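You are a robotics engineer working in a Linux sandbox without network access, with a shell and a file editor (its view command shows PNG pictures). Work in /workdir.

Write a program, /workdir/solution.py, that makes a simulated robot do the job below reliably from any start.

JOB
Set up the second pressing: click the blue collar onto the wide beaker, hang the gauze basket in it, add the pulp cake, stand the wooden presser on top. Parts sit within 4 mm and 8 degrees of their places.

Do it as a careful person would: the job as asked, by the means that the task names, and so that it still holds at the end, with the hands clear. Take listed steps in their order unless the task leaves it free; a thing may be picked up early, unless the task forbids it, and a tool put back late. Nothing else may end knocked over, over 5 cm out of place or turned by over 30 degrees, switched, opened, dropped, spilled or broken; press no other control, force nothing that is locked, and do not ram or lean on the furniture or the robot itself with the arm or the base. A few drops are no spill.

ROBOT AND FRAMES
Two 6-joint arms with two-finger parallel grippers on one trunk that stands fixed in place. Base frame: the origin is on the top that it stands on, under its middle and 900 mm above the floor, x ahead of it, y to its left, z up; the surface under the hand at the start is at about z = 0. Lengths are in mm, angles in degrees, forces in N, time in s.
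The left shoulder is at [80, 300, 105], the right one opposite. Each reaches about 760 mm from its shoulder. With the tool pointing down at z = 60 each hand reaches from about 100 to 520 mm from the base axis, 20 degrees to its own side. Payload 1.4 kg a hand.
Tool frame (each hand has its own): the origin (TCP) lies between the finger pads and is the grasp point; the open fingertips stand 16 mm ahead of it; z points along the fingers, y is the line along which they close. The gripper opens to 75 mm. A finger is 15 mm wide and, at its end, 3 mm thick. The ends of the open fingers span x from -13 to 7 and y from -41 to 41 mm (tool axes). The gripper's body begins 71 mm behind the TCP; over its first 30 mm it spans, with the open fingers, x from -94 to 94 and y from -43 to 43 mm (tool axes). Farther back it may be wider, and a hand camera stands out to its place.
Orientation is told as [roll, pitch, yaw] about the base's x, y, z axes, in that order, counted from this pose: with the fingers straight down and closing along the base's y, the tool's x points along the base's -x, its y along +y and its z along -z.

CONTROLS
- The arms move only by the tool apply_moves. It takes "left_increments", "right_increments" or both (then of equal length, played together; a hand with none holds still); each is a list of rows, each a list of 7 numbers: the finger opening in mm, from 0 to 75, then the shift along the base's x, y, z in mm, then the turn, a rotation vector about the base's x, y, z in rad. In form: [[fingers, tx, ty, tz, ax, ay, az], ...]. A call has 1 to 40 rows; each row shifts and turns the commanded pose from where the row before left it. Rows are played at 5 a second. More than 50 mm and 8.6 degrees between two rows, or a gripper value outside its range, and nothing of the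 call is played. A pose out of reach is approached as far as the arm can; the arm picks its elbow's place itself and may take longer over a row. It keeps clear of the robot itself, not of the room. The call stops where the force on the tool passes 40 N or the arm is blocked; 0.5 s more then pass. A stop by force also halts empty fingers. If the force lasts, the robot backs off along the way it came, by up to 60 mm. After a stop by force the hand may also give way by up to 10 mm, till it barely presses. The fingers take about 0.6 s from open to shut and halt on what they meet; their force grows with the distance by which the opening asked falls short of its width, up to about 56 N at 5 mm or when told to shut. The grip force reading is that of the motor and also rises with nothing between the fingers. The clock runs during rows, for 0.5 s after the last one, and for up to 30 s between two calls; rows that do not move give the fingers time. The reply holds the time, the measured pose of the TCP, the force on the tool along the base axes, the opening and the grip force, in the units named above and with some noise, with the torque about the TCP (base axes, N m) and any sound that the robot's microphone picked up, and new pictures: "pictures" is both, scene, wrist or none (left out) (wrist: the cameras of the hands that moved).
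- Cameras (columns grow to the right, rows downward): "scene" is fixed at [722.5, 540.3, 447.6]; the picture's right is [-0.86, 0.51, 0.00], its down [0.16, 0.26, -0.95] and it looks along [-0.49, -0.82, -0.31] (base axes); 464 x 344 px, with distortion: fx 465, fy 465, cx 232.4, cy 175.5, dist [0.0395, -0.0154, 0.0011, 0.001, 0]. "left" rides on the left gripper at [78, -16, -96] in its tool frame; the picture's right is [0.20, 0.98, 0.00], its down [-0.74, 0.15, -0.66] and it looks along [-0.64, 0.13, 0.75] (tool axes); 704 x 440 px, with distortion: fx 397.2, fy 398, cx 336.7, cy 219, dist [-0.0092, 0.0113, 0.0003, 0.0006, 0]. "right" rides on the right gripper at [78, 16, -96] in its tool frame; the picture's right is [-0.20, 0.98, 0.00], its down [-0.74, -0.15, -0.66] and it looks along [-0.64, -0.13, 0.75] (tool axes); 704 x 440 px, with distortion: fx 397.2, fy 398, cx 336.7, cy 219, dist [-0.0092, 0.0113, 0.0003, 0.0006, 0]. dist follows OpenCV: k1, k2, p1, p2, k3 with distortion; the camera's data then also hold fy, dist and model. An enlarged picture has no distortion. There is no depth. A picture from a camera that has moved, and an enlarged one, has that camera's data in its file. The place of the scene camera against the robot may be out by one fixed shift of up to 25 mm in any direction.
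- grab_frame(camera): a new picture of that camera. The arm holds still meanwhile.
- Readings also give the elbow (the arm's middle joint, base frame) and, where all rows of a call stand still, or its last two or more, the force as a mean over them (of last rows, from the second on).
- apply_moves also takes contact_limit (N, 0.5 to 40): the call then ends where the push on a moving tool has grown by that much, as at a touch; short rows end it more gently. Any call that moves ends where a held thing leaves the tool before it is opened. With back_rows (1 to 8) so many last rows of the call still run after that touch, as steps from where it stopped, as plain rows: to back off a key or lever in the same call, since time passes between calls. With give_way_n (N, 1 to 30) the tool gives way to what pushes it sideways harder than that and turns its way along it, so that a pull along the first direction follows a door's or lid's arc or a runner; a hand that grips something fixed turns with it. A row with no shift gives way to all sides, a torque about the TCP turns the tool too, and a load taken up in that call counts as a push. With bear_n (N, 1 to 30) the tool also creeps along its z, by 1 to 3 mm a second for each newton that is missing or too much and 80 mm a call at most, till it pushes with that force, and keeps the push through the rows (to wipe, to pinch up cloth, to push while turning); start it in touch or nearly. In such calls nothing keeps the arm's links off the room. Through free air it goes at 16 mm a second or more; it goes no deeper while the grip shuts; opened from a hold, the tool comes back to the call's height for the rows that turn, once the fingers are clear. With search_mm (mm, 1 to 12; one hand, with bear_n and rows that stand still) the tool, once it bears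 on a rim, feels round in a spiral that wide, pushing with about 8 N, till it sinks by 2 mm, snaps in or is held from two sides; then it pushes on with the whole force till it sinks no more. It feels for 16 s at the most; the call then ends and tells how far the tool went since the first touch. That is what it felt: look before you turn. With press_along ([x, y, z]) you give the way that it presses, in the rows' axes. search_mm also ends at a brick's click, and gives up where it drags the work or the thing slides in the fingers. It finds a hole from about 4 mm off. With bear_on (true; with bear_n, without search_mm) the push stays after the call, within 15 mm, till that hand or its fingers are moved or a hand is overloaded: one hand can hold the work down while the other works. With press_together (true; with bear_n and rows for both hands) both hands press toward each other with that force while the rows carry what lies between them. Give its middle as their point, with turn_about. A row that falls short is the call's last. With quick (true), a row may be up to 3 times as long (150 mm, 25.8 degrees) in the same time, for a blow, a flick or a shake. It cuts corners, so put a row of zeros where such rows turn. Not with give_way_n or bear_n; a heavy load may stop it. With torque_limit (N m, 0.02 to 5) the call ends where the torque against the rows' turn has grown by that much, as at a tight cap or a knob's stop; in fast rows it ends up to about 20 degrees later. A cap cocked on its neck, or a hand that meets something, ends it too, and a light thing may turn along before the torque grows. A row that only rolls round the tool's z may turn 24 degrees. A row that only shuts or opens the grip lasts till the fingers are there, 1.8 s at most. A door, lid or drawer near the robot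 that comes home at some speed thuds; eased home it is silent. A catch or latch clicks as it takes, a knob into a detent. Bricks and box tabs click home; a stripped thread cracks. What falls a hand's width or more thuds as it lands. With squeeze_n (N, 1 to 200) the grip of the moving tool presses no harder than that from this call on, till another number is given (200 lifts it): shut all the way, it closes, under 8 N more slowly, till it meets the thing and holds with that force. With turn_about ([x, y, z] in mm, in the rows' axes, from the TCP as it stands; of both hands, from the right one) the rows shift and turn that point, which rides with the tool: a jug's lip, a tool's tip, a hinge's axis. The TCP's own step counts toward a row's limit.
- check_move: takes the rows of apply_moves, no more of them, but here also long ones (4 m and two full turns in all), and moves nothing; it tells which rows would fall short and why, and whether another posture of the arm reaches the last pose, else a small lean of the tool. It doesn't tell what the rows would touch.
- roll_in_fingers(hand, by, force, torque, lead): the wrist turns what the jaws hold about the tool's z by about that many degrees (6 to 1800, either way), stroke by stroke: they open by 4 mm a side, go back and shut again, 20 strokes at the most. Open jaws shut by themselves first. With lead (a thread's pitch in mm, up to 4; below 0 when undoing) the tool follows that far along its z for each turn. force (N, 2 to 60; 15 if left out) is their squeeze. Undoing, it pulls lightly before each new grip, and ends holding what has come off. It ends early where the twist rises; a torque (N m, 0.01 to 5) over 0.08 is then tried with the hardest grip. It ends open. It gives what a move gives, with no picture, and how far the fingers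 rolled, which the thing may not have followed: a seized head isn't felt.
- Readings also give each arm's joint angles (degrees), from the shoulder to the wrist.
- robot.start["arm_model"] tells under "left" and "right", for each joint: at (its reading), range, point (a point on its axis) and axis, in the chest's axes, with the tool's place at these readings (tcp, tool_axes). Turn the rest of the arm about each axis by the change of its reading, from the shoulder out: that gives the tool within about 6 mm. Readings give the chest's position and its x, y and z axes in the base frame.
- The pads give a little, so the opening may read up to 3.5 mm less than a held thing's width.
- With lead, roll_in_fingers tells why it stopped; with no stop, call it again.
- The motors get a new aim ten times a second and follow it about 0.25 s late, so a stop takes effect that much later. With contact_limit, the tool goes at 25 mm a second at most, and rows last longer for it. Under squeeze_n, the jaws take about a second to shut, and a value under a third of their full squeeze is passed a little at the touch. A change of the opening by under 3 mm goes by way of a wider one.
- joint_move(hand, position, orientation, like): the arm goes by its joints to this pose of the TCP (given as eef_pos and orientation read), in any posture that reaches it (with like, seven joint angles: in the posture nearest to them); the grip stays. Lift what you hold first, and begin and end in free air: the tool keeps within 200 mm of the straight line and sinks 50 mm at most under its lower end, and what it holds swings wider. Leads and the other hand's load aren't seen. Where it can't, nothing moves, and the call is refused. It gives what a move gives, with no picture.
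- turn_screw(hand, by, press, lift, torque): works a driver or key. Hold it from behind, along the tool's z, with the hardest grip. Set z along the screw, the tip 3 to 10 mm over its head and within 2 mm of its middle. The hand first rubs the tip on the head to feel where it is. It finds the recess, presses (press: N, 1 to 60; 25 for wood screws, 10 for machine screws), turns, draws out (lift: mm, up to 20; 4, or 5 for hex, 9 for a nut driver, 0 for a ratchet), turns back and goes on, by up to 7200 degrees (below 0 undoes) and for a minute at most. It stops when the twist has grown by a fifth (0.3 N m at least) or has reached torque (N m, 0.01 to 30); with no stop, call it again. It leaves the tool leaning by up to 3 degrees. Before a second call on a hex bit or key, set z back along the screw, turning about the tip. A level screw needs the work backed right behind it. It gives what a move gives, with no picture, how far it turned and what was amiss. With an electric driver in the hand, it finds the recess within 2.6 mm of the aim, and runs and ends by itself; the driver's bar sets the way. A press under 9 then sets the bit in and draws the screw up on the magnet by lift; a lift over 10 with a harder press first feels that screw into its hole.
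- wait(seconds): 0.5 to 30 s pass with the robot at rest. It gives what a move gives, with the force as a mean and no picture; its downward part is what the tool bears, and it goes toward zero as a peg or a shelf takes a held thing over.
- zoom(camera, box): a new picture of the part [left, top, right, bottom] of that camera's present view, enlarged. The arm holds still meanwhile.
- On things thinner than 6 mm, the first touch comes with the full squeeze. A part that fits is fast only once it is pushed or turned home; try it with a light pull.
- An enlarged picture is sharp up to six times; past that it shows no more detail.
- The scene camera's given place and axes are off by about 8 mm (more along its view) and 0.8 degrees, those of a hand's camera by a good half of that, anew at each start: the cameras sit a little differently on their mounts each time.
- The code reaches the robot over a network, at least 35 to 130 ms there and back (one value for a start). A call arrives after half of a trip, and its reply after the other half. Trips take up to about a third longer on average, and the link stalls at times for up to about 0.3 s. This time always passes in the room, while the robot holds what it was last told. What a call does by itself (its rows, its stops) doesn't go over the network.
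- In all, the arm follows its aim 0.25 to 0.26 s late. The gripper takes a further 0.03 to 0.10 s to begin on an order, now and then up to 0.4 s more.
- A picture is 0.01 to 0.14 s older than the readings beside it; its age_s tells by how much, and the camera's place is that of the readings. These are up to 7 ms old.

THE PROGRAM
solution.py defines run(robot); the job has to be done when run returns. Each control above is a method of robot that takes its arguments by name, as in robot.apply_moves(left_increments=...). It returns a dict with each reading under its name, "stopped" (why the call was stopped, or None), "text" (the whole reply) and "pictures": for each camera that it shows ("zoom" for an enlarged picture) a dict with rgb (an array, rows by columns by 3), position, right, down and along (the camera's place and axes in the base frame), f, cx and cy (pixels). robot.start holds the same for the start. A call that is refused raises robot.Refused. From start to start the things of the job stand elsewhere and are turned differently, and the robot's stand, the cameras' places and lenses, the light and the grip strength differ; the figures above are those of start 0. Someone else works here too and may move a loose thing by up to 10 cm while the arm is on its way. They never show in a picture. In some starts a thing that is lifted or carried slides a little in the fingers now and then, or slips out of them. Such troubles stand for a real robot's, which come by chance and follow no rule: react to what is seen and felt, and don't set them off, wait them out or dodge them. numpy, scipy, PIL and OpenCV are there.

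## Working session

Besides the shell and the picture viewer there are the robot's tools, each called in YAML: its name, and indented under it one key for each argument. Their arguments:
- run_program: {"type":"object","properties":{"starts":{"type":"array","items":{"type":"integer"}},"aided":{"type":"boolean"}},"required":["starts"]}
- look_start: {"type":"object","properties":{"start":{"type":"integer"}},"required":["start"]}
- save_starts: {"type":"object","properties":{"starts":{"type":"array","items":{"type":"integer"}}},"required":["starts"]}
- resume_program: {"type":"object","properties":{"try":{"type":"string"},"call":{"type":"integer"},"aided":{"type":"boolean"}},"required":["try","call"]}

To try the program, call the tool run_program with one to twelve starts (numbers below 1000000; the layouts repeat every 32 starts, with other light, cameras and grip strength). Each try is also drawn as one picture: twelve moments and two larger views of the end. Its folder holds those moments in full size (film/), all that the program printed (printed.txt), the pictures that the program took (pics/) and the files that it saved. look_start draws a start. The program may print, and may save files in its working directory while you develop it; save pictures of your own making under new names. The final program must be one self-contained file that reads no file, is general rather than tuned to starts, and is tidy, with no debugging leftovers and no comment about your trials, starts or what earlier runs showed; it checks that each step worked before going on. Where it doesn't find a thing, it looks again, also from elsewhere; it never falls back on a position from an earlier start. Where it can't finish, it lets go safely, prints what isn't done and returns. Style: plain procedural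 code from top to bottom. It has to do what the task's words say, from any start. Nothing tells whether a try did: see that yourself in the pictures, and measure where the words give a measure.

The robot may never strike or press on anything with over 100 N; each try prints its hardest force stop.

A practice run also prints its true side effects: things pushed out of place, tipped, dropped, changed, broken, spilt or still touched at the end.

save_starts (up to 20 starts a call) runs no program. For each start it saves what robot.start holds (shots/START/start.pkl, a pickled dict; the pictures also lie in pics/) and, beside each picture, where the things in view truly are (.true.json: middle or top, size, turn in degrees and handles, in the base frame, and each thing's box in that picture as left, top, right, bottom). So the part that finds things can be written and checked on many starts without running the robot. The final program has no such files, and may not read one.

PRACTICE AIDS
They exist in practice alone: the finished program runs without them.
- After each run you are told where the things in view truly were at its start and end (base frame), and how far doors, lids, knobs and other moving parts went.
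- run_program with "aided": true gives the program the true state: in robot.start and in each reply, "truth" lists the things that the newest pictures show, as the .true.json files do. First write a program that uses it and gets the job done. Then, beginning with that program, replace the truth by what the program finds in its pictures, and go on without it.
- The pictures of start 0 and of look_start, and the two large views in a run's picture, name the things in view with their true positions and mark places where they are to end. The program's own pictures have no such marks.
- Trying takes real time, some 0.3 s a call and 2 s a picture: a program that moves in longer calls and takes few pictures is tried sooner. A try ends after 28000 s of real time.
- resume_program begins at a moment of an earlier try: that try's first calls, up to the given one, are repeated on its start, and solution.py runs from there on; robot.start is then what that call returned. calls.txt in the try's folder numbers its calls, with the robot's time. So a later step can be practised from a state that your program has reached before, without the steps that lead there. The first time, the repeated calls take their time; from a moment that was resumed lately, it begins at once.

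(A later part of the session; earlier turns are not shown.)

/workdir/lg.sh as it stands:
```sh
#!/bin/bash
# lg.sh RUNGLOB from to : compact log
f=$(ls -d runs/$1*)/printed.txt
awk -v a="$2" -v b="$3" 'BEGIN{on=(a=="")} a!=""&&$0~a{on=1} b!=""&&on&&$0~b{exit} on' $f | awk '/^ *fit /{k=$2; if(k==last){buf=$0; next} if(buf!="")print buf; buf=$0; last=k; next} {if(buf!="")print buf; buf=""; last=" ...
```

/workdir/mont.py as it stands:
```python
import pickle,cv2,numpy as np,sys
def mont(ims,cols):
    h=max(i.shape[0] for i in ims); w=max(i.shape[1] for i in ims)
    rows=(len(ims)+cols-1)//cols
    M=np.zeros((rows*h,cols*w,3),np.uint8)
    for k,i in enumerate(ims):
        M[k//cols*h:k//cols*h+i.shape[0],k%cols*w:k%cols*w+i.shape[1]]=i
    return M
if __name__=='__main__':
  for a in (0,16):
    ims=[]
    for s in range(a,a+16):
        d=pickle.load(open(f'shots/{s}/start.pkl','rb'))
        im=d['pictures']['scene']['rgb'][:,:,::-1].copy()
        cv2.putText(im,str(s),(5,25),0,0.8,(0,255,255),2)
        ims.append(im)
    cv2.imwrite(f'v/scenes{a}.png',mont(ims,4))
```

run_program:
  starts: [128,146,147,149,139,152,158,41]
  aided: true

```text
start 128: the program ran to its end; ended at 322 s after 205 calls; force stops 0; side effects: none; picture: runs/028_start128/film.png
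truly, at the start (base frame, mm): wide steel beaker middle [228.0, -285.0, 40.0], turned -90.0 degrees; gauze basket middle [167.0, -464.0, 30.0], turned -86.0 degrees; pulp cake middle [378.0, -369.0, 15.0], turned -87.0 degrees; wooden presser middle [345.0, -255.0, 39.0], turned -90.0 degrees; blue collar middle [171.0, -91.0, 8.0], turned 166.0 degrees; mixer speed dial middle [524.0, -356.0, 89.0], turned to -0.0 degrees (shut 0.0, open 105.0); steel saucer middle [378.0, -369.0, 4.0], turned -87.0 degrees; teaspoon middle [500.0, 265.0, 7.0], turned -6.0 degrees; mixer reset button middle [590.0, -296.0, 86.0], slid to -0.0 (shut 0.0, open 3.0); square bowl middle [341.0, 117.0, 32.0], turned -78.0 degrees; square plate middle [296.0, 156.0, 8.0], turned -85.0 degrees; steel tumbler middle [344.0, -487.0, 53.0], turned -90.0 degrees; strainer middle [447.0, -94.0, 76.0], turned -139.0 degrees; mixer grinder middle [628.0, -402.0, 100.0], turned -132.0 degrees; mixer cord middle [497.0, -523.0, 18.0]; chilli paste bowl middle [235.0, 97.0, 18.0], turned -90.0 degrees
truly, at the end (base frame, mm): wide steel beaker middle [228.0, -285.0, 40.0], turned -90.0 degrees; gauze basket middle [219.0, -320.0, 75.0], turned -103.0 degrees; wooden presser middle [226.0, -286.0, 114.0], turned 165.0 degrees; blue collar middle [210.0, -258.0, 78.0], turned 124.0 degrees; steel saucer middle [378.0, -369.0, 4.0], turned -87.0 degrees; steel tumbler middle [344.0, -487.0, 53.0], turned -90.0 degrees; square plate middle [296.0, 156.0, 8.0], turned -85.0 degrees; square bowl middle [341.0, 117.0, 32.0], turned -78.0 degrees; chilli paste bowl middle [235.0, 97.0, 18.0], turned -90.0 degrees; mixer speed dial middle [524.0, -356.0, 89.0], turned to -0.0 degrees (shut 0.0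, open 105.0); strainer middle [447.0, -94.0, 76.0], turned -139.0 degrees; mixer reset button middle [590.0, -296.0, 86.0], slid to -0.0 (shut 0.0, open 3.0); mixer coupler middle [628.0, -402.0, 184.0], turned to -0.0 degrees (shut 0.0, open 360.0); coconut pulp middle [511.0, -40.0, 67.0]; mixer cord middle [497.0, -523.0, 18.0]; peeled garlic clove middle [210.0, -628.0, 8.0]
truly, parts that move: mixer speed dial turns from 0 (shut) to 105 (open) degrees: -0 at the start, -0 to -0 on the way, -0 at the end; mixer reset button slides from 0 (shut) to 3 (open) mm: -0 at the start, -0 to -0 on the way, -0 at the end; mixer coupler turns from 0 (shut) to 360 (open) degrees: -0 at the start, -0 to -0 on the way, -0 at the end

start 146: the program ran to its end; ended at 371 s after 134 calls; force stops 0; side effects: none; picture: runs/028_start146/film.png
truly, at the start (base frame, mm): wide steel beaker middle [228.0, -285.0, 40.0], turned -90.0 degrees; gauze basket middle [158.0, -456.0, 30.0], turned -113.0 degrees; pulp cake middle [369.0, -373.0, 15.0], turned -86.0 degrees; wooden presser middle [345.0, -255.0, 39.0], turned -90.0 degrees; blue collar middle [165.0, -134.0, 8.0], turned -8.0 degrees; mixer speed dial middle [524.0, -356.0, 89.0], turned to -0.0 degrees (shut 0.0, open 105.0); steel saucer middle [369.0, -373.0, 4.0], turned -86.0 degrees; teaspoon middle [500.0, 265.0, 7.0], turned -6.0 degrees; mixer reset button middle [590.0, -296.0, 86.0], slid to -0.0 (shut 0.0, open 3.0); square bowl middle [341.0, 117.0, 32.0], turned -78.0 degrees; square plate middle [296.0, 156.0, 8.0], turned -85.0 degrees; steel tumbler middle [344.0, -487.0, 53.0], turned -90.0 degrees; strainer middle [447.0, -94.0, 76.0], turned -139.0 degrees; mixer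 grinder middle [628.0, -402.0, 100.0], turned -132.0 degrees; mixer cord middle [497.0, -523.0, 18.0]; chilli paste bowl middle [235.0, 97.0, 18.0], turned -90.0 degrees
truly, at the end (base frame, mm): wide steel beaker middle [228.0, -285.0, 40.0], turned -90.0 degrees; gauze basket middle [158.0, -456.0, 30.0], turned -113.0 degrees; pulp cake middle [369.0, -373.0, 15.0], turned -86.0 degrees; wooden presser middle [345.0, -255.0, 39.0], turned -90.0 degrees; blue collar middle [242.0, -255.0, 78.0], turned 65.0 degrees; square plate middle [296.0, 156.0, 8.0], turned -85.0 degrees; steel saucer middle [369.0, -373.0, 4.0], turned -86.0 degrees; steel tumbler middle [344.0, -487.0, 53.0], turned -90.0 degrees; square bowl middle [341.0, 117.0, 32.0], turned -78.0 degrees; chilli paste bowl middle [235.0, 97.0, 18.0], turned -90.0 degrees; mixer speed dial middle [524.0, -356.0, 89.0], turned to -0.0 degrees (shut 0.0, open 105.0); strainer middle [447.0, -94.0, 76.0], turned -139.0 degrees; mixer reset button middle [590.0, -296.0, 86.0], slid to -0.0 (shut 0.0, open 3.0); mixer cord middle [497.0, -523.0, 18.0]; peeled garlic clove middle [210.0, -628.0, 8.0]; garlic bowl middle [220.0, -630.0, 12.0], turned -90.0 degrees
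truly, parts that move: mixer speed dial turns from 0 (shut) to 105 (open) degrees: -0 at the start, -0 to -0 on the way, -0 at the end; mixer reset button slides from 0 (shut) to 3 (open) mm: -0 at the start, -0 to -0 on the way, -0 at the end; mixer coupler turns from 0 (shut) to 360 (open) degrees: -0 at the start, -0 to -0 on the way, -0 at the end

start 147: the program ran to its end; ended at 373 s after 198 calls; force stops 0; side effects: none; picture: runs/028_start147/film.png
truly, at the start (base frame, mm): wide steel beaker middle [228.0, -285.0, 40.0], turned -90.0 degrees; gauze basket middle [182.0, -476.0, 30.0], turned 74.0 degrees; pulp cake middle [384.0, -360.0, 15.0], turned -94.0 degrees; wooden presser middle [345.0, -255.0, 39.0], turned -90.0 degrees; blue collar middle [174.0, -73.0, 8.0], turned 18.0 degrees; steel saucer middle [384.0, -360.0, 4.0], turned -94.0 degrees; mixer speed dial middle [524.0, -356.0, 89.0], turned to -0.0 degrees (shut 0.0, open 105.0); teaspoon middle [500.0, 265.0, 7.0], turned -6.0 degrees; mixer reset button middle [590.0, -296.0, 86.0], slid to -0.0 (shut 0.0, open 3.0); square bowl middle [341.0, 117.0, 32.0], turned -78.0 degrees; square plate middle [296.0, 156.0, 8.0], turned -85.0 degrees; steel tumbler middle [344.0, -487.0, 53.0], turned -90.0 degrees; strainer middle [447.0, -94.0, 76.0], turned -139.0 degrees; mixer grinder middle [628.0, -402.0, 100.0], turned -132.0 degrees; mixer coupler middle [628.0, -402.0, 184.0], turned to -0.0 degrees (shut 0.0, open 360.0); mixer cord middle [497.0, -523.0, 18.0]
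truly, at the end (base frame, mm): wide steel beaker middle [228.0, -285.0, 40.0], turned -90.0 degrees; gauze basket middle [203.0, -261.0, 75.0], turned 134.0 degrees; wooden presser middle [226.0, -287.0, 114.0], turned 166.0 degrees; blue collar middle [237.0, -317.0, 78.0], turned -74.0 degrees; square plate middle [296.0, 156.0, 8.0], turned -85.0 degrees; steel tumbler middle [344.0, -487.0, 53.0], turned -90.0 degrees; steel saucer middle [384.0, -360.0, 4.0], turned -94.0 degrees; square bowl middle [341.0, 117.0, 32.0], turned -78.0 degrees; chilli paste bowl middle [235.0, 97.0, 18.0], turned -90.0 degrees; mixer speed dial middle [524.0, -356.0, 89.0], turned to -0.0 degrees (shut 0.0, open 105.0); strainer middle [447.0, -94.0, 76.0], turned -139.0 degrees; mixer reset button middle [590.0, -296.0, 86.0], slid to -0.0 (shut 0.0, open 3.0); mixer coupler middle [628.0, -402.0, 184.0], turned to -0.0 degrees (shut 0.0, open 360.0); mixer cord middle [497.0, -523.0, 18.0]; peeled garlic clove middle [210.0, -628.0, 8.0]; garlic bowl middle [220.0, -630.0, 12.0], turned -90.0 degrees
truly, parts that move: mixer speed dial turns from 0 (shut) to 105 (open) degrees: -0 at the start, -0 to -0 on the way, -0 at the end; mixer reset button slides from 0 (shut) to 3 (open) mm: -0 at the start, -0 to -0 on the way, -0 at the end; mixer coupler turns from 0 (shut) to 360 (open) degrees: -0 at the start, -0 to -0 on the way, -0 at the end

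start 149: the program ran to its end; ended at 358 s after 134 calls; force stops 0; side effects: none; picture: runs/028_start149/film.png
truly, at the start (base frame, mm): wide steel beaker middle [228.0, -285.0, 40.0], turned -90.0 degrees; gauze basket middle [48.0, -474.0, 30.0], turned -168.0 degrees; pulp cake middle [388.0, -361.0, 15.0], turned -93.0 degrees; wooden presser middle [345.0, -255.0, 39.0], turned -90.0 degrees; blue collar middle [219.0, -106.0, 8.0], turned 23.0 degrees; steel saucer middle [388.0, -361.0, 4.0], turned -93.0 degrees; mixer speed dial middle [524.0, -356.0, 89.0], turned to -0.0 degrees (shut 0.0, open 105.0); teaspoon middle [500.0, 265.0, 7.0], turned -6.0 degrees; mixer reset button middle [590.0, -296.0, 86.0], slid to -0.0 (shut 0.0, open 3.0); square bowl middle [341.0, 117.0, 32.0], turned -78.0 degrees; square plate middle [296.0, 156.0, 8.0], turned -85.0 degrees; steel tumbler middle [344.0, -487.0, 53.0], turned -90.0 degrees; strainer middle [447.0, -94.0, 76.0], turned -139.0 degrees; mixer grinder middle [628.0, -402.0, 100.0], turned -132.0 degrees; mixer coupler middle [628.0, -402.0, 184.0], turned to -0.0 degrees (shut 0.0, open 360.0); mixer cord middle [497.0, -523.0, 18.0]
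truly, at the end (base frame, mm): wide steel beaker middle [228.0, -285.0, 40.0], turned -90.0 degrees; gauze basket middle [48.0, -474.0, 30.0], turned -168.0 degrees; pulp cake middle [388.0, -361.0, 15.0], turned -93.0 degrees; wooden presser middle [345.0, -255.0, 39.0], turned -90.0 degrees; blue collar middle [242.0, -255.0, 78.0], turned 65.0 degrees; square plate middle [296.0, 156.0, 8.0], turned -85.0 degrees; steel tumbler middle [344.0, -487.0, 53.0], turned -90.0 degrees; steel saucer middle [388.0, -361.0, 4.0], turned -93.0 degrees; square bowl middle [341.0, 117.0, 32.0], turned -78.0 degrees; chilli paste bowl middle [235.0, 97.0, 18.0], turned -90.0 degrees; mixer speed dial middle [524.0, -356.0, 89.0], turned to -0.0 degrees (shut 0.0, open 105.0); strainer middle [447.0, -94.0, 76.0], turned -139.0 degrees; mixer reset button middle [590.0, -296.0, 86.0], slid to -0.0 (shut 0.0, open 3.0); mixer coupler middle [628.0, -402.0, 184.0], turned to -0.0 degrees (shut 0.0, open 360.0); coconut pulp middle [511.0, -40.0, 67.0]; mixer cord middle [497.0, -523.0, 18.0]
truly, parts that move: mixer speed dial turns from 0 (shut) to 105 (open) degrees: -0 at the start, -0 to -0 on the way, -0 at the end; mixer reset button slides from 0 (shut) to 3 (open) mm: -0 at the start, -0 to -0 on the way, -0 at the end; mixer coupler turns from 0 (shut) to 360 (open) degrees: -0 at the start, -0 to -0 on the way, -0 at the end; top left counter unit drawer slides from 0 (shut) to 475 (open) mm: 0 at the start, 0 to 0 on the way, 0 at the end

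start 139: the program ran to its end; ended at 465 s after 237 calls; force stops 0; side effects: none; picture: runs/028_start139/film.png
truly, at the start (base frame, mm): wide steel beaker middle [228.0, 115.0, 40.0], turned -90.0 degrees; gauze basket middle [163.0, -118.0, 30.0], turned -178.0 degrees; pulp cake middle [388.0, 56.0, 15.0], turned -94.0 degrees; wooden presser middle [165.0, -6.0, 39.0], turned 153.0 degrees; blue collar middle [250.0, 301.0, 8.0], turned 5.0 degrees; strainer middle [445.0, 308.0, 76.0], turned -141.0 degrees; coconut pulp middle [510.0, 360.0, 67.0]; steel pot middle [513.0, 361.0, 50.0], turned -90.0 degrees; kitchen scale tare button middle [545.0, -264.0, 19.0], slid to -0.0 (shut 0.0, open 2.0); garlic bowl middle [220.0, -230.0, 12.0], turned -90.0 degrees; mixer cord middle [497.0, -123.0, 18.0]; steel tumbler middle [344.0, -87.0, 53.0], turned -90.0 degrees; mixer plug middle [260.0, -473.0, 210.0], turned -180.0 degrees; kitchen scale middle [600.0, -350.0, 9.0], turned 180.0 degrees; square bowl middle [341.0, 517.0, 32.0], turned -78.0 degrees; steel saucer middle [388.0, 56.0, 4.0], turned -94.0 degrees
truly, at the end (base frame, mm): wide steel beaker middle [228.0, 115.0, 40.0], turned -90.0 degrees; gauze basket middle [191.0, 113.0, 75.0], turned -175.0 degrees; pulp cake middle [321.0, 81.0, 13.0], turned -99.0 degrees; wooden presser middle [165.0, -6.0, 39.0], turned 153.0 degrees; blue collar middle [258.0, 127.0, 78.0], turned 22.0 degrees; mixer plug middle [260.0, -473.0, 210.0], turned -180.0 degrees; garlic bowl middle [220.0, -230.0, 12.0], turned -90.0 degrees; peeled garlic clove middle [210.0, -228.0, 8.0]; strainer middle [445.0, 308.0, 76.0], turned -141.0 degrees; steel tumbler middle [344.0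, -87.0, 53.0], turned -90.0 degrees; square bowl middle [341.0, 517.0, 32.0], turned -78.0 degrees; coconut pulp middle [510.0, 360.0, 67.0]; steel pot middle [513.0, 361.0, 50.0], turned -90.0 degrees; steel saucer middle [388.0, 56.0, 4.0], turned -94.0 degrees; kitchen scale tare button middle [545.0, -264.0, 19.0], slid to -0.0 (shut 0.0, open 2.0); mixer cord middle [497.0, -123.0, 18.0]
truly, parts that move: kitchen scale tare button slides from 0 (shut) to 2 (open) mm: -0 at the start, -0 to -0 on the way, -0 at the end; socket switch turns from -8 (shut) to 8 (open) degrees: 8 at the start, 8 to 8 on the way, 8 at the end; mixer speed dial turns from 0 (shut) to 105 (open) degrees: -0 at the start, -0 to -0 on the way, -0 at the end; mixer coupler turns from 0 (shut) to 360 (open) degrees: -0 at the start, -0 to -0 on the way, -0 at the end; mixer reset button slides from 0 (shut) to 3 (open) mm: -0 at the start, -0 to -0 on the way, -0 at the end

start 152: the program ran to its end; ended at 603 s after 360 calls; force stops 0; side effects: none; picture: runs/028_start152/film.png
truly, at the start (base frame, mm): wide steel beaker middle [228.0, 65.0, 40.0], turned -90.0 degrees; gauze basket middle [218.0, -105.0, 30.0], turned -92.0 degrees; pulp cake middle [99.0, -29.0, 13.0], turned -163.0 degrees; wooden presser middle [345.0, 95.0, 39.0], turned -90.0 degrees; blue collar middle [255.0, 259.0, 8.0], turned 83.0 degrees; strainer middle [447.0, 257.0, 76.0], turned -139.0 degrees; coconut pulp middle [511.0, 311.0, 67.0]; steel pot middle [513.0, 311.0, 50.0], turned -90.0 degrees; kitchen scale tare button middle [545.0, -314.0, 19.0], slid to -0.0 (shut 0.0, open 2.0); steel tumbler middle [344.0, -137.0, 53.0], turned -90.0 degrees; mixer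 cord middle [497.0, -173.0, 18.0]; peeled garlic clove middle [230.0, -281.0, 8.0]; square bowl middle [341.0, 467.0, 32.0], turned -78.0 degrees; garlic bowl middle [220.0, -280.0, 12.0], turned -90.0 degrees; chilli paste bowl middle [235.0, 447.0, 18.0], turned -90.0 degrees; kitchen scale middle [600.0, -400.0, 9.0], turned 180.0 degrees
truly, at the end (base frame, mm): wide steel beaker middle [228.0, 65.0, 40.0], turned -90.0 degrees; gauze basket middle [238.0, 30.0, 75.0], turned -76.0 degrees; pulp cake middle [125.0, -29.0, 13.0], turned -170.0 degrees; blue collar middle [224.0, 97.0, 78.0], turned 98.0 degrees; mixer plug middle [260.0, -523.0, 210.0], turned -180.0 degrees; socket switch middle [182.0, -530.0, 209.0], turned to 8.0 degrees (shut -8.0, open 8.0); peeled garlic clove middle [230.0, -281.0, 8.0]; garlic bowl middle [220.0, -280.0, 12.0], turned -90.0 degrees; peeled garlic clove middle [210.0, -278.0, 8.0]; strainer middle [447.0, 257.0, 76.0], turned -139.0 degrees; chilli paste bowl middle [235.0, 447.0, 18.0], turned -90.0 degrees; steel tumbler middle [344.0, -137.0, 53.0], turned -90.0 degrees; square bowl middle [341.0, 467.0, 32.0], turned -78.0 degrees; coconut pulp middle [511.0, 311.0, 67.0]; square plate middle [296.0, 506.0, 8.0], turned -85.0 degrees; steel pot middle [513.0, 311.0, 50.0], turned -90.0 degrees
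truly, parts that move: kitchen scale tare button slides from 0 (shut) to 2 (open) mm: -0 at the start, -0 to -0 on the way, -0 at the end; mixer speed dial turns from 0 (shut) to 105 (open) degrees: -0 at the start, -0 to -0 on the way, -0 at the end; mixer coupler turns from 0 (shut) to 360 (open) degrees: -0 at the start, -0 to -0 on the way, -0 at the end; top right counter unit drawer slides from 0 (shut) to 475 (open) mm: 0 at the start, 0 to 0 on the way, 0 at the end; mixer reset button slides from 0 (shut) to 3 (open) mm: -0 at the start, -0 to -0 on the way, -0 at the end; socket switch turns from -8 (shut) to 8 (open) degrees: 8 at the start, 8 to 8 on the way, 8 at the end

start 158: the program ran to its end; ended at 418 s after 242 calls; force stops 0; side effects: none; picture: runs/028_start158/film.png
truly, at the start (base frame, mm): wide steel beaker middle [228.0, -85.0, 40.0], turned -90.0 degrees; gauze basket middle [238.0, -280.0, 30.0], turned -94.0 degrees; pulp cake middle [364.0, -144.0, 15.0], turned -83.0 degrees; wooden presser middle [71.0, -140.0, 39.0], turned 176.0 degrees; blue collar middle [211.0, 103.0, 8.0], turned 15.0 degrees; steel tumbler middle [344.0, -287.0, 53.0], turned -90.0 degrees; square bowl middle [341.0, 317.0, 32.0], turned -78.0 degrees; mixer cord middle [497.0, -323.0, 18.0]; square plate middle [296.0, 356.0, 8.0], turned -85.0 degrees; strainer middle [447.0, 106.0, 76.0], turned -139.0 degrees; coconut pulp middle [511.0, 160.0, 67.0]; mixer speed dial middle [524.0, -156.0, 89.0], turned to -0.0 degrees (shut 0.0, open 105.0); steel pot middle [513.0, 161.0, 50.0], turned -90.0 degrees; chilli paste bowl middle [235.0, 297.0, 18.0], turned -90.0 degrees; steel saucer middle [364.0, -144.0, 4.0], turned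 -83.0 degrees; teaspoon middle [500.0, 465.0, 7.0], turned -6.0 degrees
truly, at the end (base frame, mm): wide steel beaker middle [228.0, -85.0, 40.0], turned -90.0 degrees; gauze basket middle [263.0, -78.0, 75.0], turned 13.0 degrees; wooden presser middle [227.0, -87.0, 114.0], turned 162.0 degrees; blue collar middle [244.0, -57.0, 78.0], turned 60.0 degrees; steel tumbler middle [344.0, -287.0, 53.0], turned -90.0 degrees; chilli paste bowl middle [235.0, 297.0, 18.0], turned -90.0 degrees; square bowl middle [341.0, 317.0, 32.0], turned -78.0 degrees; square plate middle [296.0, 356.0, 8.0], turned -85.0 degrees; peeled garlic clove middle [230.0, -431.0, 8.0]; garlic bowl middle [220.0, -430.0, 12.0], turned -90.0 degrees; peeled garlic clove middle [210.0, -428.0, 8.0]; steel saucer middle [364.0, -144.0, 4.0], turned -83.0 degrees; strainer middle [447.0, 106.0, 76.0], turned -139.0 degrees; mixer cord middle [497.0, -323.0, 18.0]; mixer speed dial middle [524.0, -156.0, 89.0], turned to -0.0 degrees (shut 0.0, open 105.0); coconut pulp middle [511.0, 160.0, 67.0]
truly, parts that move: mixer speed dial turns from 0 (shut) to 105 (open) degrees: -0 at the start, -0 to -0 on the way, -0 at the end; mixer reset button slides from 0 (shut) to 3 (open) mm: -0 at the start, -0 to -0 on the way, -0 at the end; socket switch turns from -8 (shut) to 8 (open) degrees: 8 at the start, 8 to 8 on the way, 8 at the end

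start 41: the program ran to its end; ended at 356 s after 217 calls; force stops 0; side effects: none; picture: runs/028_start41/film.png
truly, at the start (base frame, mm): wide steel beaker middle [228.0, -185.0, 40.0], turned -90.0 degrees; gauze basket middle [211.0, -354.0, 30.0], turned -94.0 degrees; pulp cake middle [383.0, -283.0, 15.0], turned -88.0 degrees; wooden presser middle [345.0, -155.0, 39.0], turned -90.0 degrees; blue collar middle [135.0, -9.0, 8.0], turned 93.0 degrees; steel saucer middle [383.0, -283.0, 4.0], turned -88.0 degrees; square bowl middle [341.0, 217.0, 32.0], turned -78.0 degrees; steel tumbler middle [344.0, -387.0, 53.0], turned -90.0 degrees; mixer speed dial middle [524.0, -256.0, 89.0], turned to -0.0 degrees (shut 0.0, open 105.0); square plate middle [296.0, 256.0, 8.0], turned -85.0 degrees; teaspoon middle [500.0, 365.0, 7.0], turned -6.0 degrees; mixer cord middle [497.0, -423.0, 18.0]; chilli paste bowl middle [235.0, 197.0, 18.0], turned -90.0 degrees; mixer grinder middle [628.0, -302.0, 100.0], turned -132.0 degrees; mixer coupler middle [628.0, -302.0, 184.0], turned to -0.0 degrees (shut 0.0, open 360.0); coconut pulp middle [511.0, 60.0, 67.0]
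truly, at the end (base frame, mm): wide steel beaker middle [228.0, -185.0, 40.0], turned -90.0 degrees; gauze basket middle [207.0, -216.0, 75.0], turned -124.0 degrees; wooden presser middle [227.0, -187.0, 114.0], turned -164.0 degrees; blue collar middle [230.0, -152.0, 78.0], turned 86.0 degrees; steel tumbler middle [344.0, -387.0, 53.0], turned -90.0 degrees; square bowl middle [341.0, 217.0, 32.0], turned -78.0 degrees; square plate middle [296.0, 256.0, 8.0], turned -85.0 degrees; chilli paste bowl middle [235.0, 197.0, 18.0], turned -90.0 degrees; steel saucer middle [383.0, -283.0, 4.0], turned -88.0 degrees; mixer speed dial middle [524.0, -256.0, 89.0], turned to -0.0 degrees (shut 0.0, open 105.0); peeled garlic clove middle [210.0, -528.0, 8.0]; garlic bowl middle [220.0, -530.0, 12.0], turned -90.0 degrees; peeled garlic clove middle [230.0, -531.0, 8.0]; mixer cord middle [497.0, -423.0, 18.0]; teaspoon middle [500.0, 365.0, 7.0], turned -6.0 degrees; mixer coupler middle [628.0, -302.0, 184.0], turned to -0.0 degrees (shut 0.0, open 360.0)
truly, parts that move: mixer speed dial turns from 0 (shut) to 105 (open) degrees: -0 at the start, -0 to -0 on the way, -0 at the end; mixer coupler turns from 0 (shut) to 360 (open) degrees: -0 at the start, -0 to -0 on the way, -0 at the end; kitchen scale tare button slides from 0 (shut) to 2 (open) mm: -0 at the start, -0 to -0 on the way, -0 at the end; mixer reset button slides from 0 (shut) to 3 (open) mm: -0 at the start, -0 to -0 on the way, -0 at the end
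```

```bash
cd /workdir; for s in 128 146 147 149 139 152 158 41; do echo "== $s"; grep -E "END|SEAT|Trying|STOPPED|CRASH|Giving|plan |done" runs/028_start$s/printed.txt | sed 's/  */ /g' | cut -c1-200; done
```

```text
== 128
 plan right cost 1.9 side 1.0 pitch 8.0 pick_yaw 30.0 put_yaw -15.0
 SEAT collar [ 1.9 0.2 -1.6 3.1 1.2] true [0.2 0.1 0. ] 0
 plan right cost 14.3 side -1.0 pitch 15.0 pick_yaw 45.0 put_yaw 30.0
 SEAT basket [ 0.4 2.3 -1.6 0.8 0.4] true [-1.2 -0.5 0. ] 0
 plan right cost 9.0 side 1.0 pitch 8.0 pick_yaw 15.0 put_yaw 45.0
 SEAT cake [ 0.9 1.7 0.4 -0. -0. ] true [0. 0.4 0. ] 0
 plan right cost 12.5 side 1.0 pitch 15.0 pick_yaw 105.0 put_yaw 0.0
 SEAT presser [-0.7 -0.5 2.4 1.1 0.4] true [-1. -0.6 0. ] 0
END collar [0.2 0.1 0. ] t0; basket [-1.2 -0.5 0. ] t0; cake [0. 0.4 0. ] t0; presser [-1. -0.6 0. ] t0;
done 617
== 146
 plan right cost 33.6 side -1.0 pitch 0.0 pick_yaw 45.0 put_yaw 120.0
 SEAT collar [ 0.5 -0. 0.8 2.6 -0.1] true [0.3 0.5 0. ] 0
Giving up: the basket is nowhere to be seen. Not in place: basket, cake, presser
END collar [0.3 0.5 0. ] t0; basket [ -56.4 -138.9 -45. ] t0; cake [197.1 50.3 -2. ] t0; presser [173.1 168.3 -30. ] t0;
done 639
== 147
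 plan right cost 8.4 side -1.0 pitch 0.0 pick_yaw 75.0 put_yaw -15.0
 SEAT collar None true [ 0. -0.8 0. ] 0
 SEAT collar [-1. 0.4 -0.3 0.4 -0.2] true [ 0. -0.8 0. ] 0
 plan right cost 1.1 side 1.0 pitch 15.0 pick_yaw -75.0 put_yaw -15.0
 SEAT basket [ 0.4 -1.5 -2.4 -0.4 1.5] true [-2.1 1.5 0. ] 0
 plan right cost 9.7 side 1.0 pitch 8.0 pick_yaw 15.0 put_yaw -45.0
 SEAT cake [-2. 0.1 -1. -0. 0. ] true [-1.7 1.5 0. ] 0
 plan right cost 13.1 side 1.0 pitch 15.0 pick_yaw 105.0 put_yaw 0.0
 SEAT presser [-1. -0.8 1.5 0.1 0.7] true [-1.7 -0.5 0. ] 0
END collar [ 0. -0.8 0. ] t0; basket [-0.4 -0.8 0. ] t0; cake [-1.7 1.5 0. ] t0; presser [-1.7 -0.5 0. ] t0;
done 653
== 149
 plan right cost 22.9 side -1.0 pitch 0.0 pick_yaw 30.0 put_yaw 75.0
 SEAT collar [ 2. -1.2 0.8 0.8 0. ] true [0.3 0.5 0. ] 0
Giving up: the basket is nowhere to be seen. Not in place: basket, cake, presser
END collar [0.3 0.5 0. ] t0; basket [-145.5 -182.2 -45. ] t0; cake [305.3 105.6 -2. ] t0; presser [262.3 211.6 -30. ] t0;
done 624
== 139
 plan left cost 22.1 side 1.0 pitch 0.0 pick_yaw -45.0 put_yaw -30.0
 SEAT collar [ 1. -0.2 -0.5 3.6 2.6] true [-0.1 -0.2 0. ] 0
 plan left cost 4.3 side 1.0 pitch 15.0 pick_yaw -30.0 put_yaw -30.0
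 SEAT basket [-2. -0.2 -2.5 0.6 0.1] true [-0.5 1.3 0. ] 0
 plan left cost 5.6 side 1.0 pitch 15.0 pick_yaw -105.0 put_yaw -45.0
 STOPPED 108 stopped in row 11 (left hand): the held thing left the tool; the commanded pose is now the measured one [0.4, -1.2, 0.2]
Trying the cake again: stopped in row 11 (left hand): the held thing left the tool; the commanded pose is now the measured one.
 plan left cost 5.7 side 1.0 pitch 15.0 pick_yaw -105.0 put_yaw -30.0
Trying the cake again: the cake isn't where it was.
 plan right cost 35.8 side 1.0 pitch 30.0 pick_yaw 135.0 put_yaw 45.0
Trying the cake again: the cake isn't where it was.
Giving up: the cake is nowhere to be seen. Not in place: cake, presser
END collar [-0.1 -0.2 0. ] t0; basket [-1.5 1.3 0. ] t0; cake [ 94.6 -35.1 -49. ] t180; presser [ -61.4 -122.1 -75. ] t0;
done 796
== 152
 plan left cost 20.4 side 1.0 pitch 8.0 pick_yaw -45.0 put_yaw -30.0
 SEAT collar [ 1. 0.5 -0.3 4. 3. ] true [-0.5 -0.2 0. ] 0
 SEAT collar [ 0.2 -0.3 2.9 0.8 0.5] true [-0.5 -0.2 0. ] 0
 plan right cost 2.9 side 1.0 pitch 15.0 pick_yaw 60.0 put_yaw 75.0
 SEAT basket [ 1.6 0.8 -0. -1.2 -0.9] true [0.5 0.8 0. ] 0
 plan right cost 149.9 side 1.0 pitch 22.0 pick_yaw 135.0 put_yaw 60.0
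 STOPPED 118 stopped in row 10 (right hand): the held thing left the tool; the commanded pose is now the measured one [1.3, -0.1, -0.1]
Trying the cake again: stopped in row 10 (right hand): the held thing left the tool; the commanded pose is now the measured one.
 SEAT cake None true [-103. -94.6 -49. ] 0
 SEAT cake [21.6 -4.7 -0.8 0. 0. ] true [-103. -94.6 -49. ] 0
 plan left 75.44 z [ 9.7 -19.4 -52.7] y -27.91 [ 7.5 -0. 16.5] [ 58.5 -7.6 121.9 41.1 88.1 -58.5]
 SEAT cake [14.7 -6.6 -0.9 0. -0. ] true [-103.6 -93.7 -49. ] 0
 SEAT cake [19.4 -1.2 1. 0. -0. ] true [-103.6 -93.7 -49. ] 0
 plan left 69.06 z [ 9.7 -19.4 -52.7] y -12.79 [ 7.5 -0. 16.5] [ 56.2 -5.8 119.5 41.9 87.1 -45.7]
 SEAT cake None true [-104.6 -93.7 -49. ] 0
 SEAT cake [19.3 -3. 1.1 0. 0. ] true [-104.6 -93.7 -49. ] 0
 plan left 68.18 z [ 9.7 -19.4 -52.7] y -27.91 [ 7.5 -0. 16.5] [ 58.3 -7.3 121.7 41.1 88.1 -58.7]
 SEAT cake [ 7. -4.2 -0.9 -0. 0. ] true [-104.6 -93.7 -49. ] 0
 SEAT cake None true [-104.6 -93.7 -49. ] 0
 plan right 23.67 z [ 19.4 9.7 -52.7] y 162.77 [ 7.5 0. 16.5] [ 67. 22.1 88.1 52.6 101.8 -12.3]
 SEAT cake [16. -9.9 -0. -0. -0. ] true [-104.6 -93.7 -49. ] 0
 SEAT cake [16. -4.9 1.2 0. 0. ] true [-104.6 -93.7 -49. ] 0
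 plan left 55.93 z [ 9.7 -19.4 -52.7] y -27.91 [ 7.5 -0. 16.5] [ 58.5 -6.1 120.6 41. 88.1 -58.5]
 SEAT cake None true [-104.6 -93.7 -49. ] 0
 SEAT cake [18.2 -1.3 0.9 -0. -0. ] true [-104.6 -93.7 -49. ] 0
 plan left 64.01 z [ 9.7 -19.4 -52.7] y -12.79 [ 7.5 -0. 16.5] [ 56.1 -5.7 119.4 41.9 87.1 -45.7]
 SEAT cake [14.1 -4.7 -0.8 0. -0. ] true [-104.6 -93.7 -49. ] 0
 SEAT cake [10. -1.6 -1. -0. 0. ] true [-104.6 -93.7 -49. ] 0
 plan right 32.17 z [ 19.1 19.1 -50.2] y 176.37 [ 7.5 0. 16.5] [ 67.1 15.5 98.8 39.3 98. -27.5]
 SEAT cake [18.2 -9. -1.1 0. 0. ] true [-104.4 -93.4 -49. ] 0
 SEAT cake None true [-104.4 -93.4 -49. ] 0
 plan right 76.61 z [ 19.4 9.7 -52.7] y 162.77 [ 7.5 0. 16.5] [ 66.9 23.2 86.6 53. 101.8 -12.4]
Giving up: the cake didn't get to its place in 9 tries. Not in place: cake, presser
END collar [ 0.5 -0.2 0. ] t0; basket [ 0.9 -0.4 0. ] t0; cake [-104.4 -93.4 -49. ] t0; presser [115.6 30.6 -75. ] t0;
done 1032
== 158
 plan right cost 4.9 side -1.0 pitch 15.0 pick_yaw 15.0 put_yaw 75.0
 STOPPED 38 stopped in row 9 (right hand): the held thing left the tool; the commanded pose is now the measured one [0.1, 1.3, 0.0]
Trying the collar again: stopped in row 9 (right hand): the held thing left the tool; the commanded pose is now the measured one.
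 SEAT collar None true [-50.2 173. -70. ] 0
 SEAT collar None true [-50.2 173. -70. ] 0
 plan right cost 4.1 side -1.0 pitch 15.0 pick_yaw 15.0 put_yaw 60.0
 SEAT collar [ 0.9 1.4 -1.8 2.4 3.6] true [-0.2 -0.1 0. ] 0
 plan right cost 5.7 side 1.0 pitch 8.0 pick_yaw -30.0 put_yaw 75.0
 SEAT basket [ 0.2 0.1 -0.7 0.6 0.1] true [ 0.8 -1.4 0. ] 0
 plan right cost 6.5 side 1.0 pitch 15.0 pick_yaw 30.0 put_yaw 45.0
 SEAT cake [ 0.6 1. 0.8 0. -0. ] true [ 0.6 -0. 0. ] 0
 plan right cost 34.8 side 1.0 pitch 0.0 pick_yaw 30.0 put_yaw -45.0
Trying the presser again: the presser isn't under the hand.
 plan right cost 22.0 side 1.0 pitch 8.0 pick_yaw 60.0 put_yaw 45.0
 SEAT presser [-1.1 -0.5 2.7 1. 0.6] true [-1.4 -1. 0. ] 0
END collar [-0.2 -0.1 0. ] t0; basket [ 0.7 -0.8 0. ] t0; cake [ 0.6 -0. 0. ] t0; presser [-1.4 -1. 0. ] t0;
done 716
== 41
 plan right cost 4.9 side -1.0 pitch 8.0 pick_yaw 45.0 put_yaw 45.0
Trying the collar again: the fingers missed the collar.
 plan right cost 2.6 side -1.0 pitch 8.0 pick_yaw 45.0 put_yaw 45.0
Trying the collar again: the collar isn't where it was.
 plan right cost 6.4 side -1.0 pitch 0.0 pick_yaw 45.0 put_yaw 45.0
 SEAT collar [ 0.6 2.4 -2.1 1.6 3.6] true [-0.3 0.6 0. ] 0
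 plan right cost 13.6 side -1.0 pitch 8.0 pick_yaw 60.0 put_yaw 30.0
 SEAT basket [-6.1 2.1 4. 4.3 -0.7] true [-0.9 -1.1 0. ] 0
 plan right cost 7.8 side 1.0 pitch 8.0 pick_yaw -15.0 put_yaw 30.0
 SEAT cake [ 0.2 -1.8 0.7 -0. 0. ] true [ 1.1 -1.4 0. ] 0
 plan right cost 10.8 side 1.0 pitch 22.0 pick_yaw 105.0 put_yaw 30.0
 SEAT presser [ 0.1 -1.5 1.5 0.3 0.6] true [ 0.1 -0.4 0. ] 0
END collar [-0.3 0.6 0. ] t0; basket [-0.9 -2.1 0. ] t0; cake [1.1 0.6 0. ] t0; presser [ 0.1 -0.4 0. ] t0;
done 660
```

```bash
cd /workdir && ./lg.sh 028_start146 | grep -v "^ [HW]" | head -30; echo; ./lg.sh 028_start149 | grep -v "^ [HW]" | head -22; cat mv.py; cat lib.py
```

```text
> survey t 0
 REBASE [-1.4 -0.4 5.2]
 REBASE [3. -0.2 -5.6]
 view 10 call 26 tcp [315.5 -371.2 287.5] open 0.1 F [-1.8, 1.1, -3.7] 38.8
 view 11 call 28 tcp [225.6 -461.5 282.4] open 0.1 F [1.2, 0.0, 1.9] 38.7
 view 12 call 30 tcp [275.3 -337.6 235.6] open 0.1 F [-1.5, -0.3, -2.9] 38.5
 view 13 call 32 tcp [269.6 -204.1 222.4] open 0.1 F [-1.2, -1.9, -2.6] 38.7
 view 14 call 34 tcp [191. -83.3 224.6] open 0.1 F [-1.3, -1.8, -2.9] 38.7
 view 15 call 36 tcp [175.1 -49.5 256.1] open 0.1 F [1.0, 0.8, 3.8] 38.2
 MISS 38 [1.1 -1.6 2.5 -1.8 2. 0.5] F [-1.3, 0.0, -3.7]
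 view 16 call 39 tcp [317.1 368.7 291. ] open 0.0 F [-1.5, -0.7, -2.2] 37.0
 view 17 call 41 tcp [229.4 461.8 275.3] open 0.0 F [3.1, -0.2, 3.4] 36.8
 view 18 call 43 tcp [276.8 339.2 236. ] open 0.0 F [-2.5, 0.4, -4.4] 37.4
 view 19 call 45 tcp [268.5 205. 221.7] open 0.0 F [0.4, 1.1, 2.6] 37.0
 view 20 call 47 tcp [188.2 88.2 224. ] open 0.0 F [-0.7, 3.5, -2.9] 36.8
 view 21 call 49 tcp [172.5 50.7 255.1] open 0.0 F [1.1, -0.4, 2.2] 37.2
errors [0. 0.6 -0.5 2. 0. 0.5 0. -0.3 0. 0.5 0. -1.5] [0. 0.5 -0.9 1.8 1.8 1.3 0.2 0.5 -0. 0.5 -0. -1.4]
collar [135. -128.7 0. ] -6 2 err [2.2 0.8 0. ]
presser [344.6 -257.4 0. ] 0 2 err [-0.4 -2.4 0. ]
beaker [229. -286.5 0. ] 0 3 err [1. -1.5 0. ]
cake [371. -378. 0.] 0 2 err [2. -5. -2.]
clutter tumbler [402.3 438.2] -0; tumbler [76.2 6.3] 0; tumbler [432.2 448.7] -0; tumbler [520.7 -357.8] 0; tumbler [341.9 -492.4] -0; tumbler [197.6 -371.4] -0; tumbler [191.7 -425.4] 0; tumbler [343
> do_step collar t 326
 > plan_transfer collar t 327
 plan right cost 33.6 side -1.0 pitch 0.0 pick_yaw 45.0 put_yaw 120.0
 > pick t 349
 > sight beaker t 349
 view 22 call 52 tcp [288. -293.9 147.2] open 45.8 F [-0.3, -0.2, 1.5] 0.0 collar [132.8 -129.5 0. ] t0
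 fit beaker seen 0.84 sup 0.92 [229.2 -286. 0.1] tilt [0.4 0.6] moved [-1.6 -0. 0.1] err [1.2 -1. 0.1]
 > sight collar t 360

> survey t 0
 REBASE [1.5 -3.4 3.4]
 MISS 22 [1.6 -0.2 -0.1 0.1 0.8 0.8] F [2.1, -1.1, 2.6]
 view 10 call 26 tcp [320.1 -368.8 289.4] open 0.0 F [-2.3, 0.6, -3.3] 46.3
 view 11 call 28 tcp [227. -463.9 277.3] open 0.0 F [2.6, 1.7, 2.5] 46.1
 view 12 call 30 tcp [277.9 -342. 240.4] open 0.0 F [-2.7, -0.4, -2.1] 46.1
 view 13 call 32 tcp [266.7 -202.3 223.8] open 0.0 F [1.1, -0.8, 2.6] 45.9
 view 14 call 34 tcp [184. -83.5 224.3] open 0.0 F [0.2, -3.0, -3.9] 45.6
 view 15 call 36 tcp [166. -47. 259.6] open 0.0 F [1.1, 1.8, 2.7] 46.3
 view 16 call 39 tcp [318.8 368.7 285.6] open 0.1 F [-0.9, -0.3, -3.4] 45.8
 view 17 call 41 tcp [231.8 461.8 277.8] open 0.1 F [1.1, -1.4, 1.8] 46.0
 view 18 call 43 tcp [275.3 337.8 235.7] open 0.1 F [-2.7, -0.4, -3.6] 45.6
 view 19 call 45 tcp [267.8 206. 221.4] open 0.1 F [-1.2, 1.8, -2.6] 46.3
 view 20 call 47 tcp [188.8 86.7 224. ] open 0.1 F [-0.4, 1.4, -2.3] 45.9
 view 21 call 49 tcp [173.2 52. 256.3] open 0.1 F [1.5, -1.6, 2.7] 46.1
errors [0. 0.6 -0.5 2. 0. 0.5 0. -0.3 0. 0.5 0. -1.5] [0. 0.8 -0.7 0.5 -0.6 0.8 0.1 -0. -0. 0.5 -0. -2. ]
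collar [188.6 -122.5 0. ] 22 2 err [-0.5 -3.8 0. ]
presser [342.5 -258.5 0. ] 0 2 err [-2.5 -3.5 0. ]
beaker [228.2 -288.9 0. ] 0 3 err [0.2 -3.9 0. ]
cake [385.3 -365.2 0. ] 0 1 err [-2.7 -4.2 -2. ]
clutter tumbler [396.4 418.6] -0; tumbler [63. 6.4] 0; tumbler [432.6 434.5] -0; tumbler [424.9 425.1] -0; tumbler [518.4 -356.8] 0; tumbler [343.4 -492.7] -0; tumbler [343.8 -493.3] -0; tumbler [100.
> do_step collar t 317
import sys,cv2,glob
from mont import mont
d=glob.glob('runs/%s*'%sys.argv[1])[0];ids=[int(x) for x in sys.argv[2].split(',')]
ims=[cv2.imread('%s/dv/%02d.jpg'%(d,i)) for i in ids];s=float(sys.argv[4]) if len(sys.argv)>4 else 1
cv2.imwrite('v/a.png',mont([cv2.resize(i,None,fx=s,fy=s,interpolation=cv2.INTER_AREA) for i in ims if i is not None],int(sys.argv[3]) if len(sys.argv)>3 else 2))
import pickle,glob,sys,time
exec(''.join(open(f).read() for f in sorted(glob.glob('/workdir/src/*.py'))))
np.set_printoptions(precision=1,suppress=True,linewidth=190)
NAMES={'collar':'blue collar','beaker':'wide steel beaker','basket':'gauze basket','cake':'pulp cake','presser':'wooden presser','tumbler':'steel tumbler'}
def truepose(t,n):
    o={'collar':32.5,'basket':35.5}.get(n,0);c=np.array(t['centre'],float)-o*direction(np.array(t['yaw'],float));c[2]=t['foot_top_z'][0];return c,about_z(t['yaw'])
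def arms_of(s):
    st=pickle.load(open('/workdir/shots/%d/start.pkl'%(s%32),'rb'));r=SimpleNamespace(start=st)
    return {h:make_arm(r,h) for h in HANDS}
def views_of(d):
    V=pickle.load(open(d+'/views.pkl','rb'));A=arms_of(int(d.split('start')[-1]));M={v['hand']:v['mount'] for v in V}
    for h in M: A[h].mount=M[h]
    out=[]
    for v in V:
        rgb=cv2.imdecode(v['png'],1);w=dict(v,**features(rgb),rgb=rgb,arm=A[v['hand']]);A[v['hand']].lens=v['lens'];del w['png']
        out.append(aim_view(w,v['tool'],M[v['hand']]))
    return out,A
def show(v,fits,col=(0,255,0)):
    im=(255*(v['rgb'][:,:,::-1]/255)**.75*(0.75+.25*v['free'][...,None])).astype(np.uint8).copy()
    for f in fits:
        pts,_,_=visible_rings(v,f['name'],f['pose']);u=project(v,place_points(f['pose'],pts))
        for x in u[::2]: cv2.circle(im,(int(x[0]*8),int(x[1]*8)),6,f.get('col',col),-1,cv2.LINE_AA,3)
    cv2.putText(im,str(v['id']),(5,25),0,.8,(0,255,255),2);return im
```

```bash
cd /workdir && python3 mv.py 028_start146 5,8,9,10,11,12 2 0.9 && cp v/a.png v/b.png && python3 mv.py 028_start149 5,8,9,10,11,12 2 0.9
```

```text
(no output)
```

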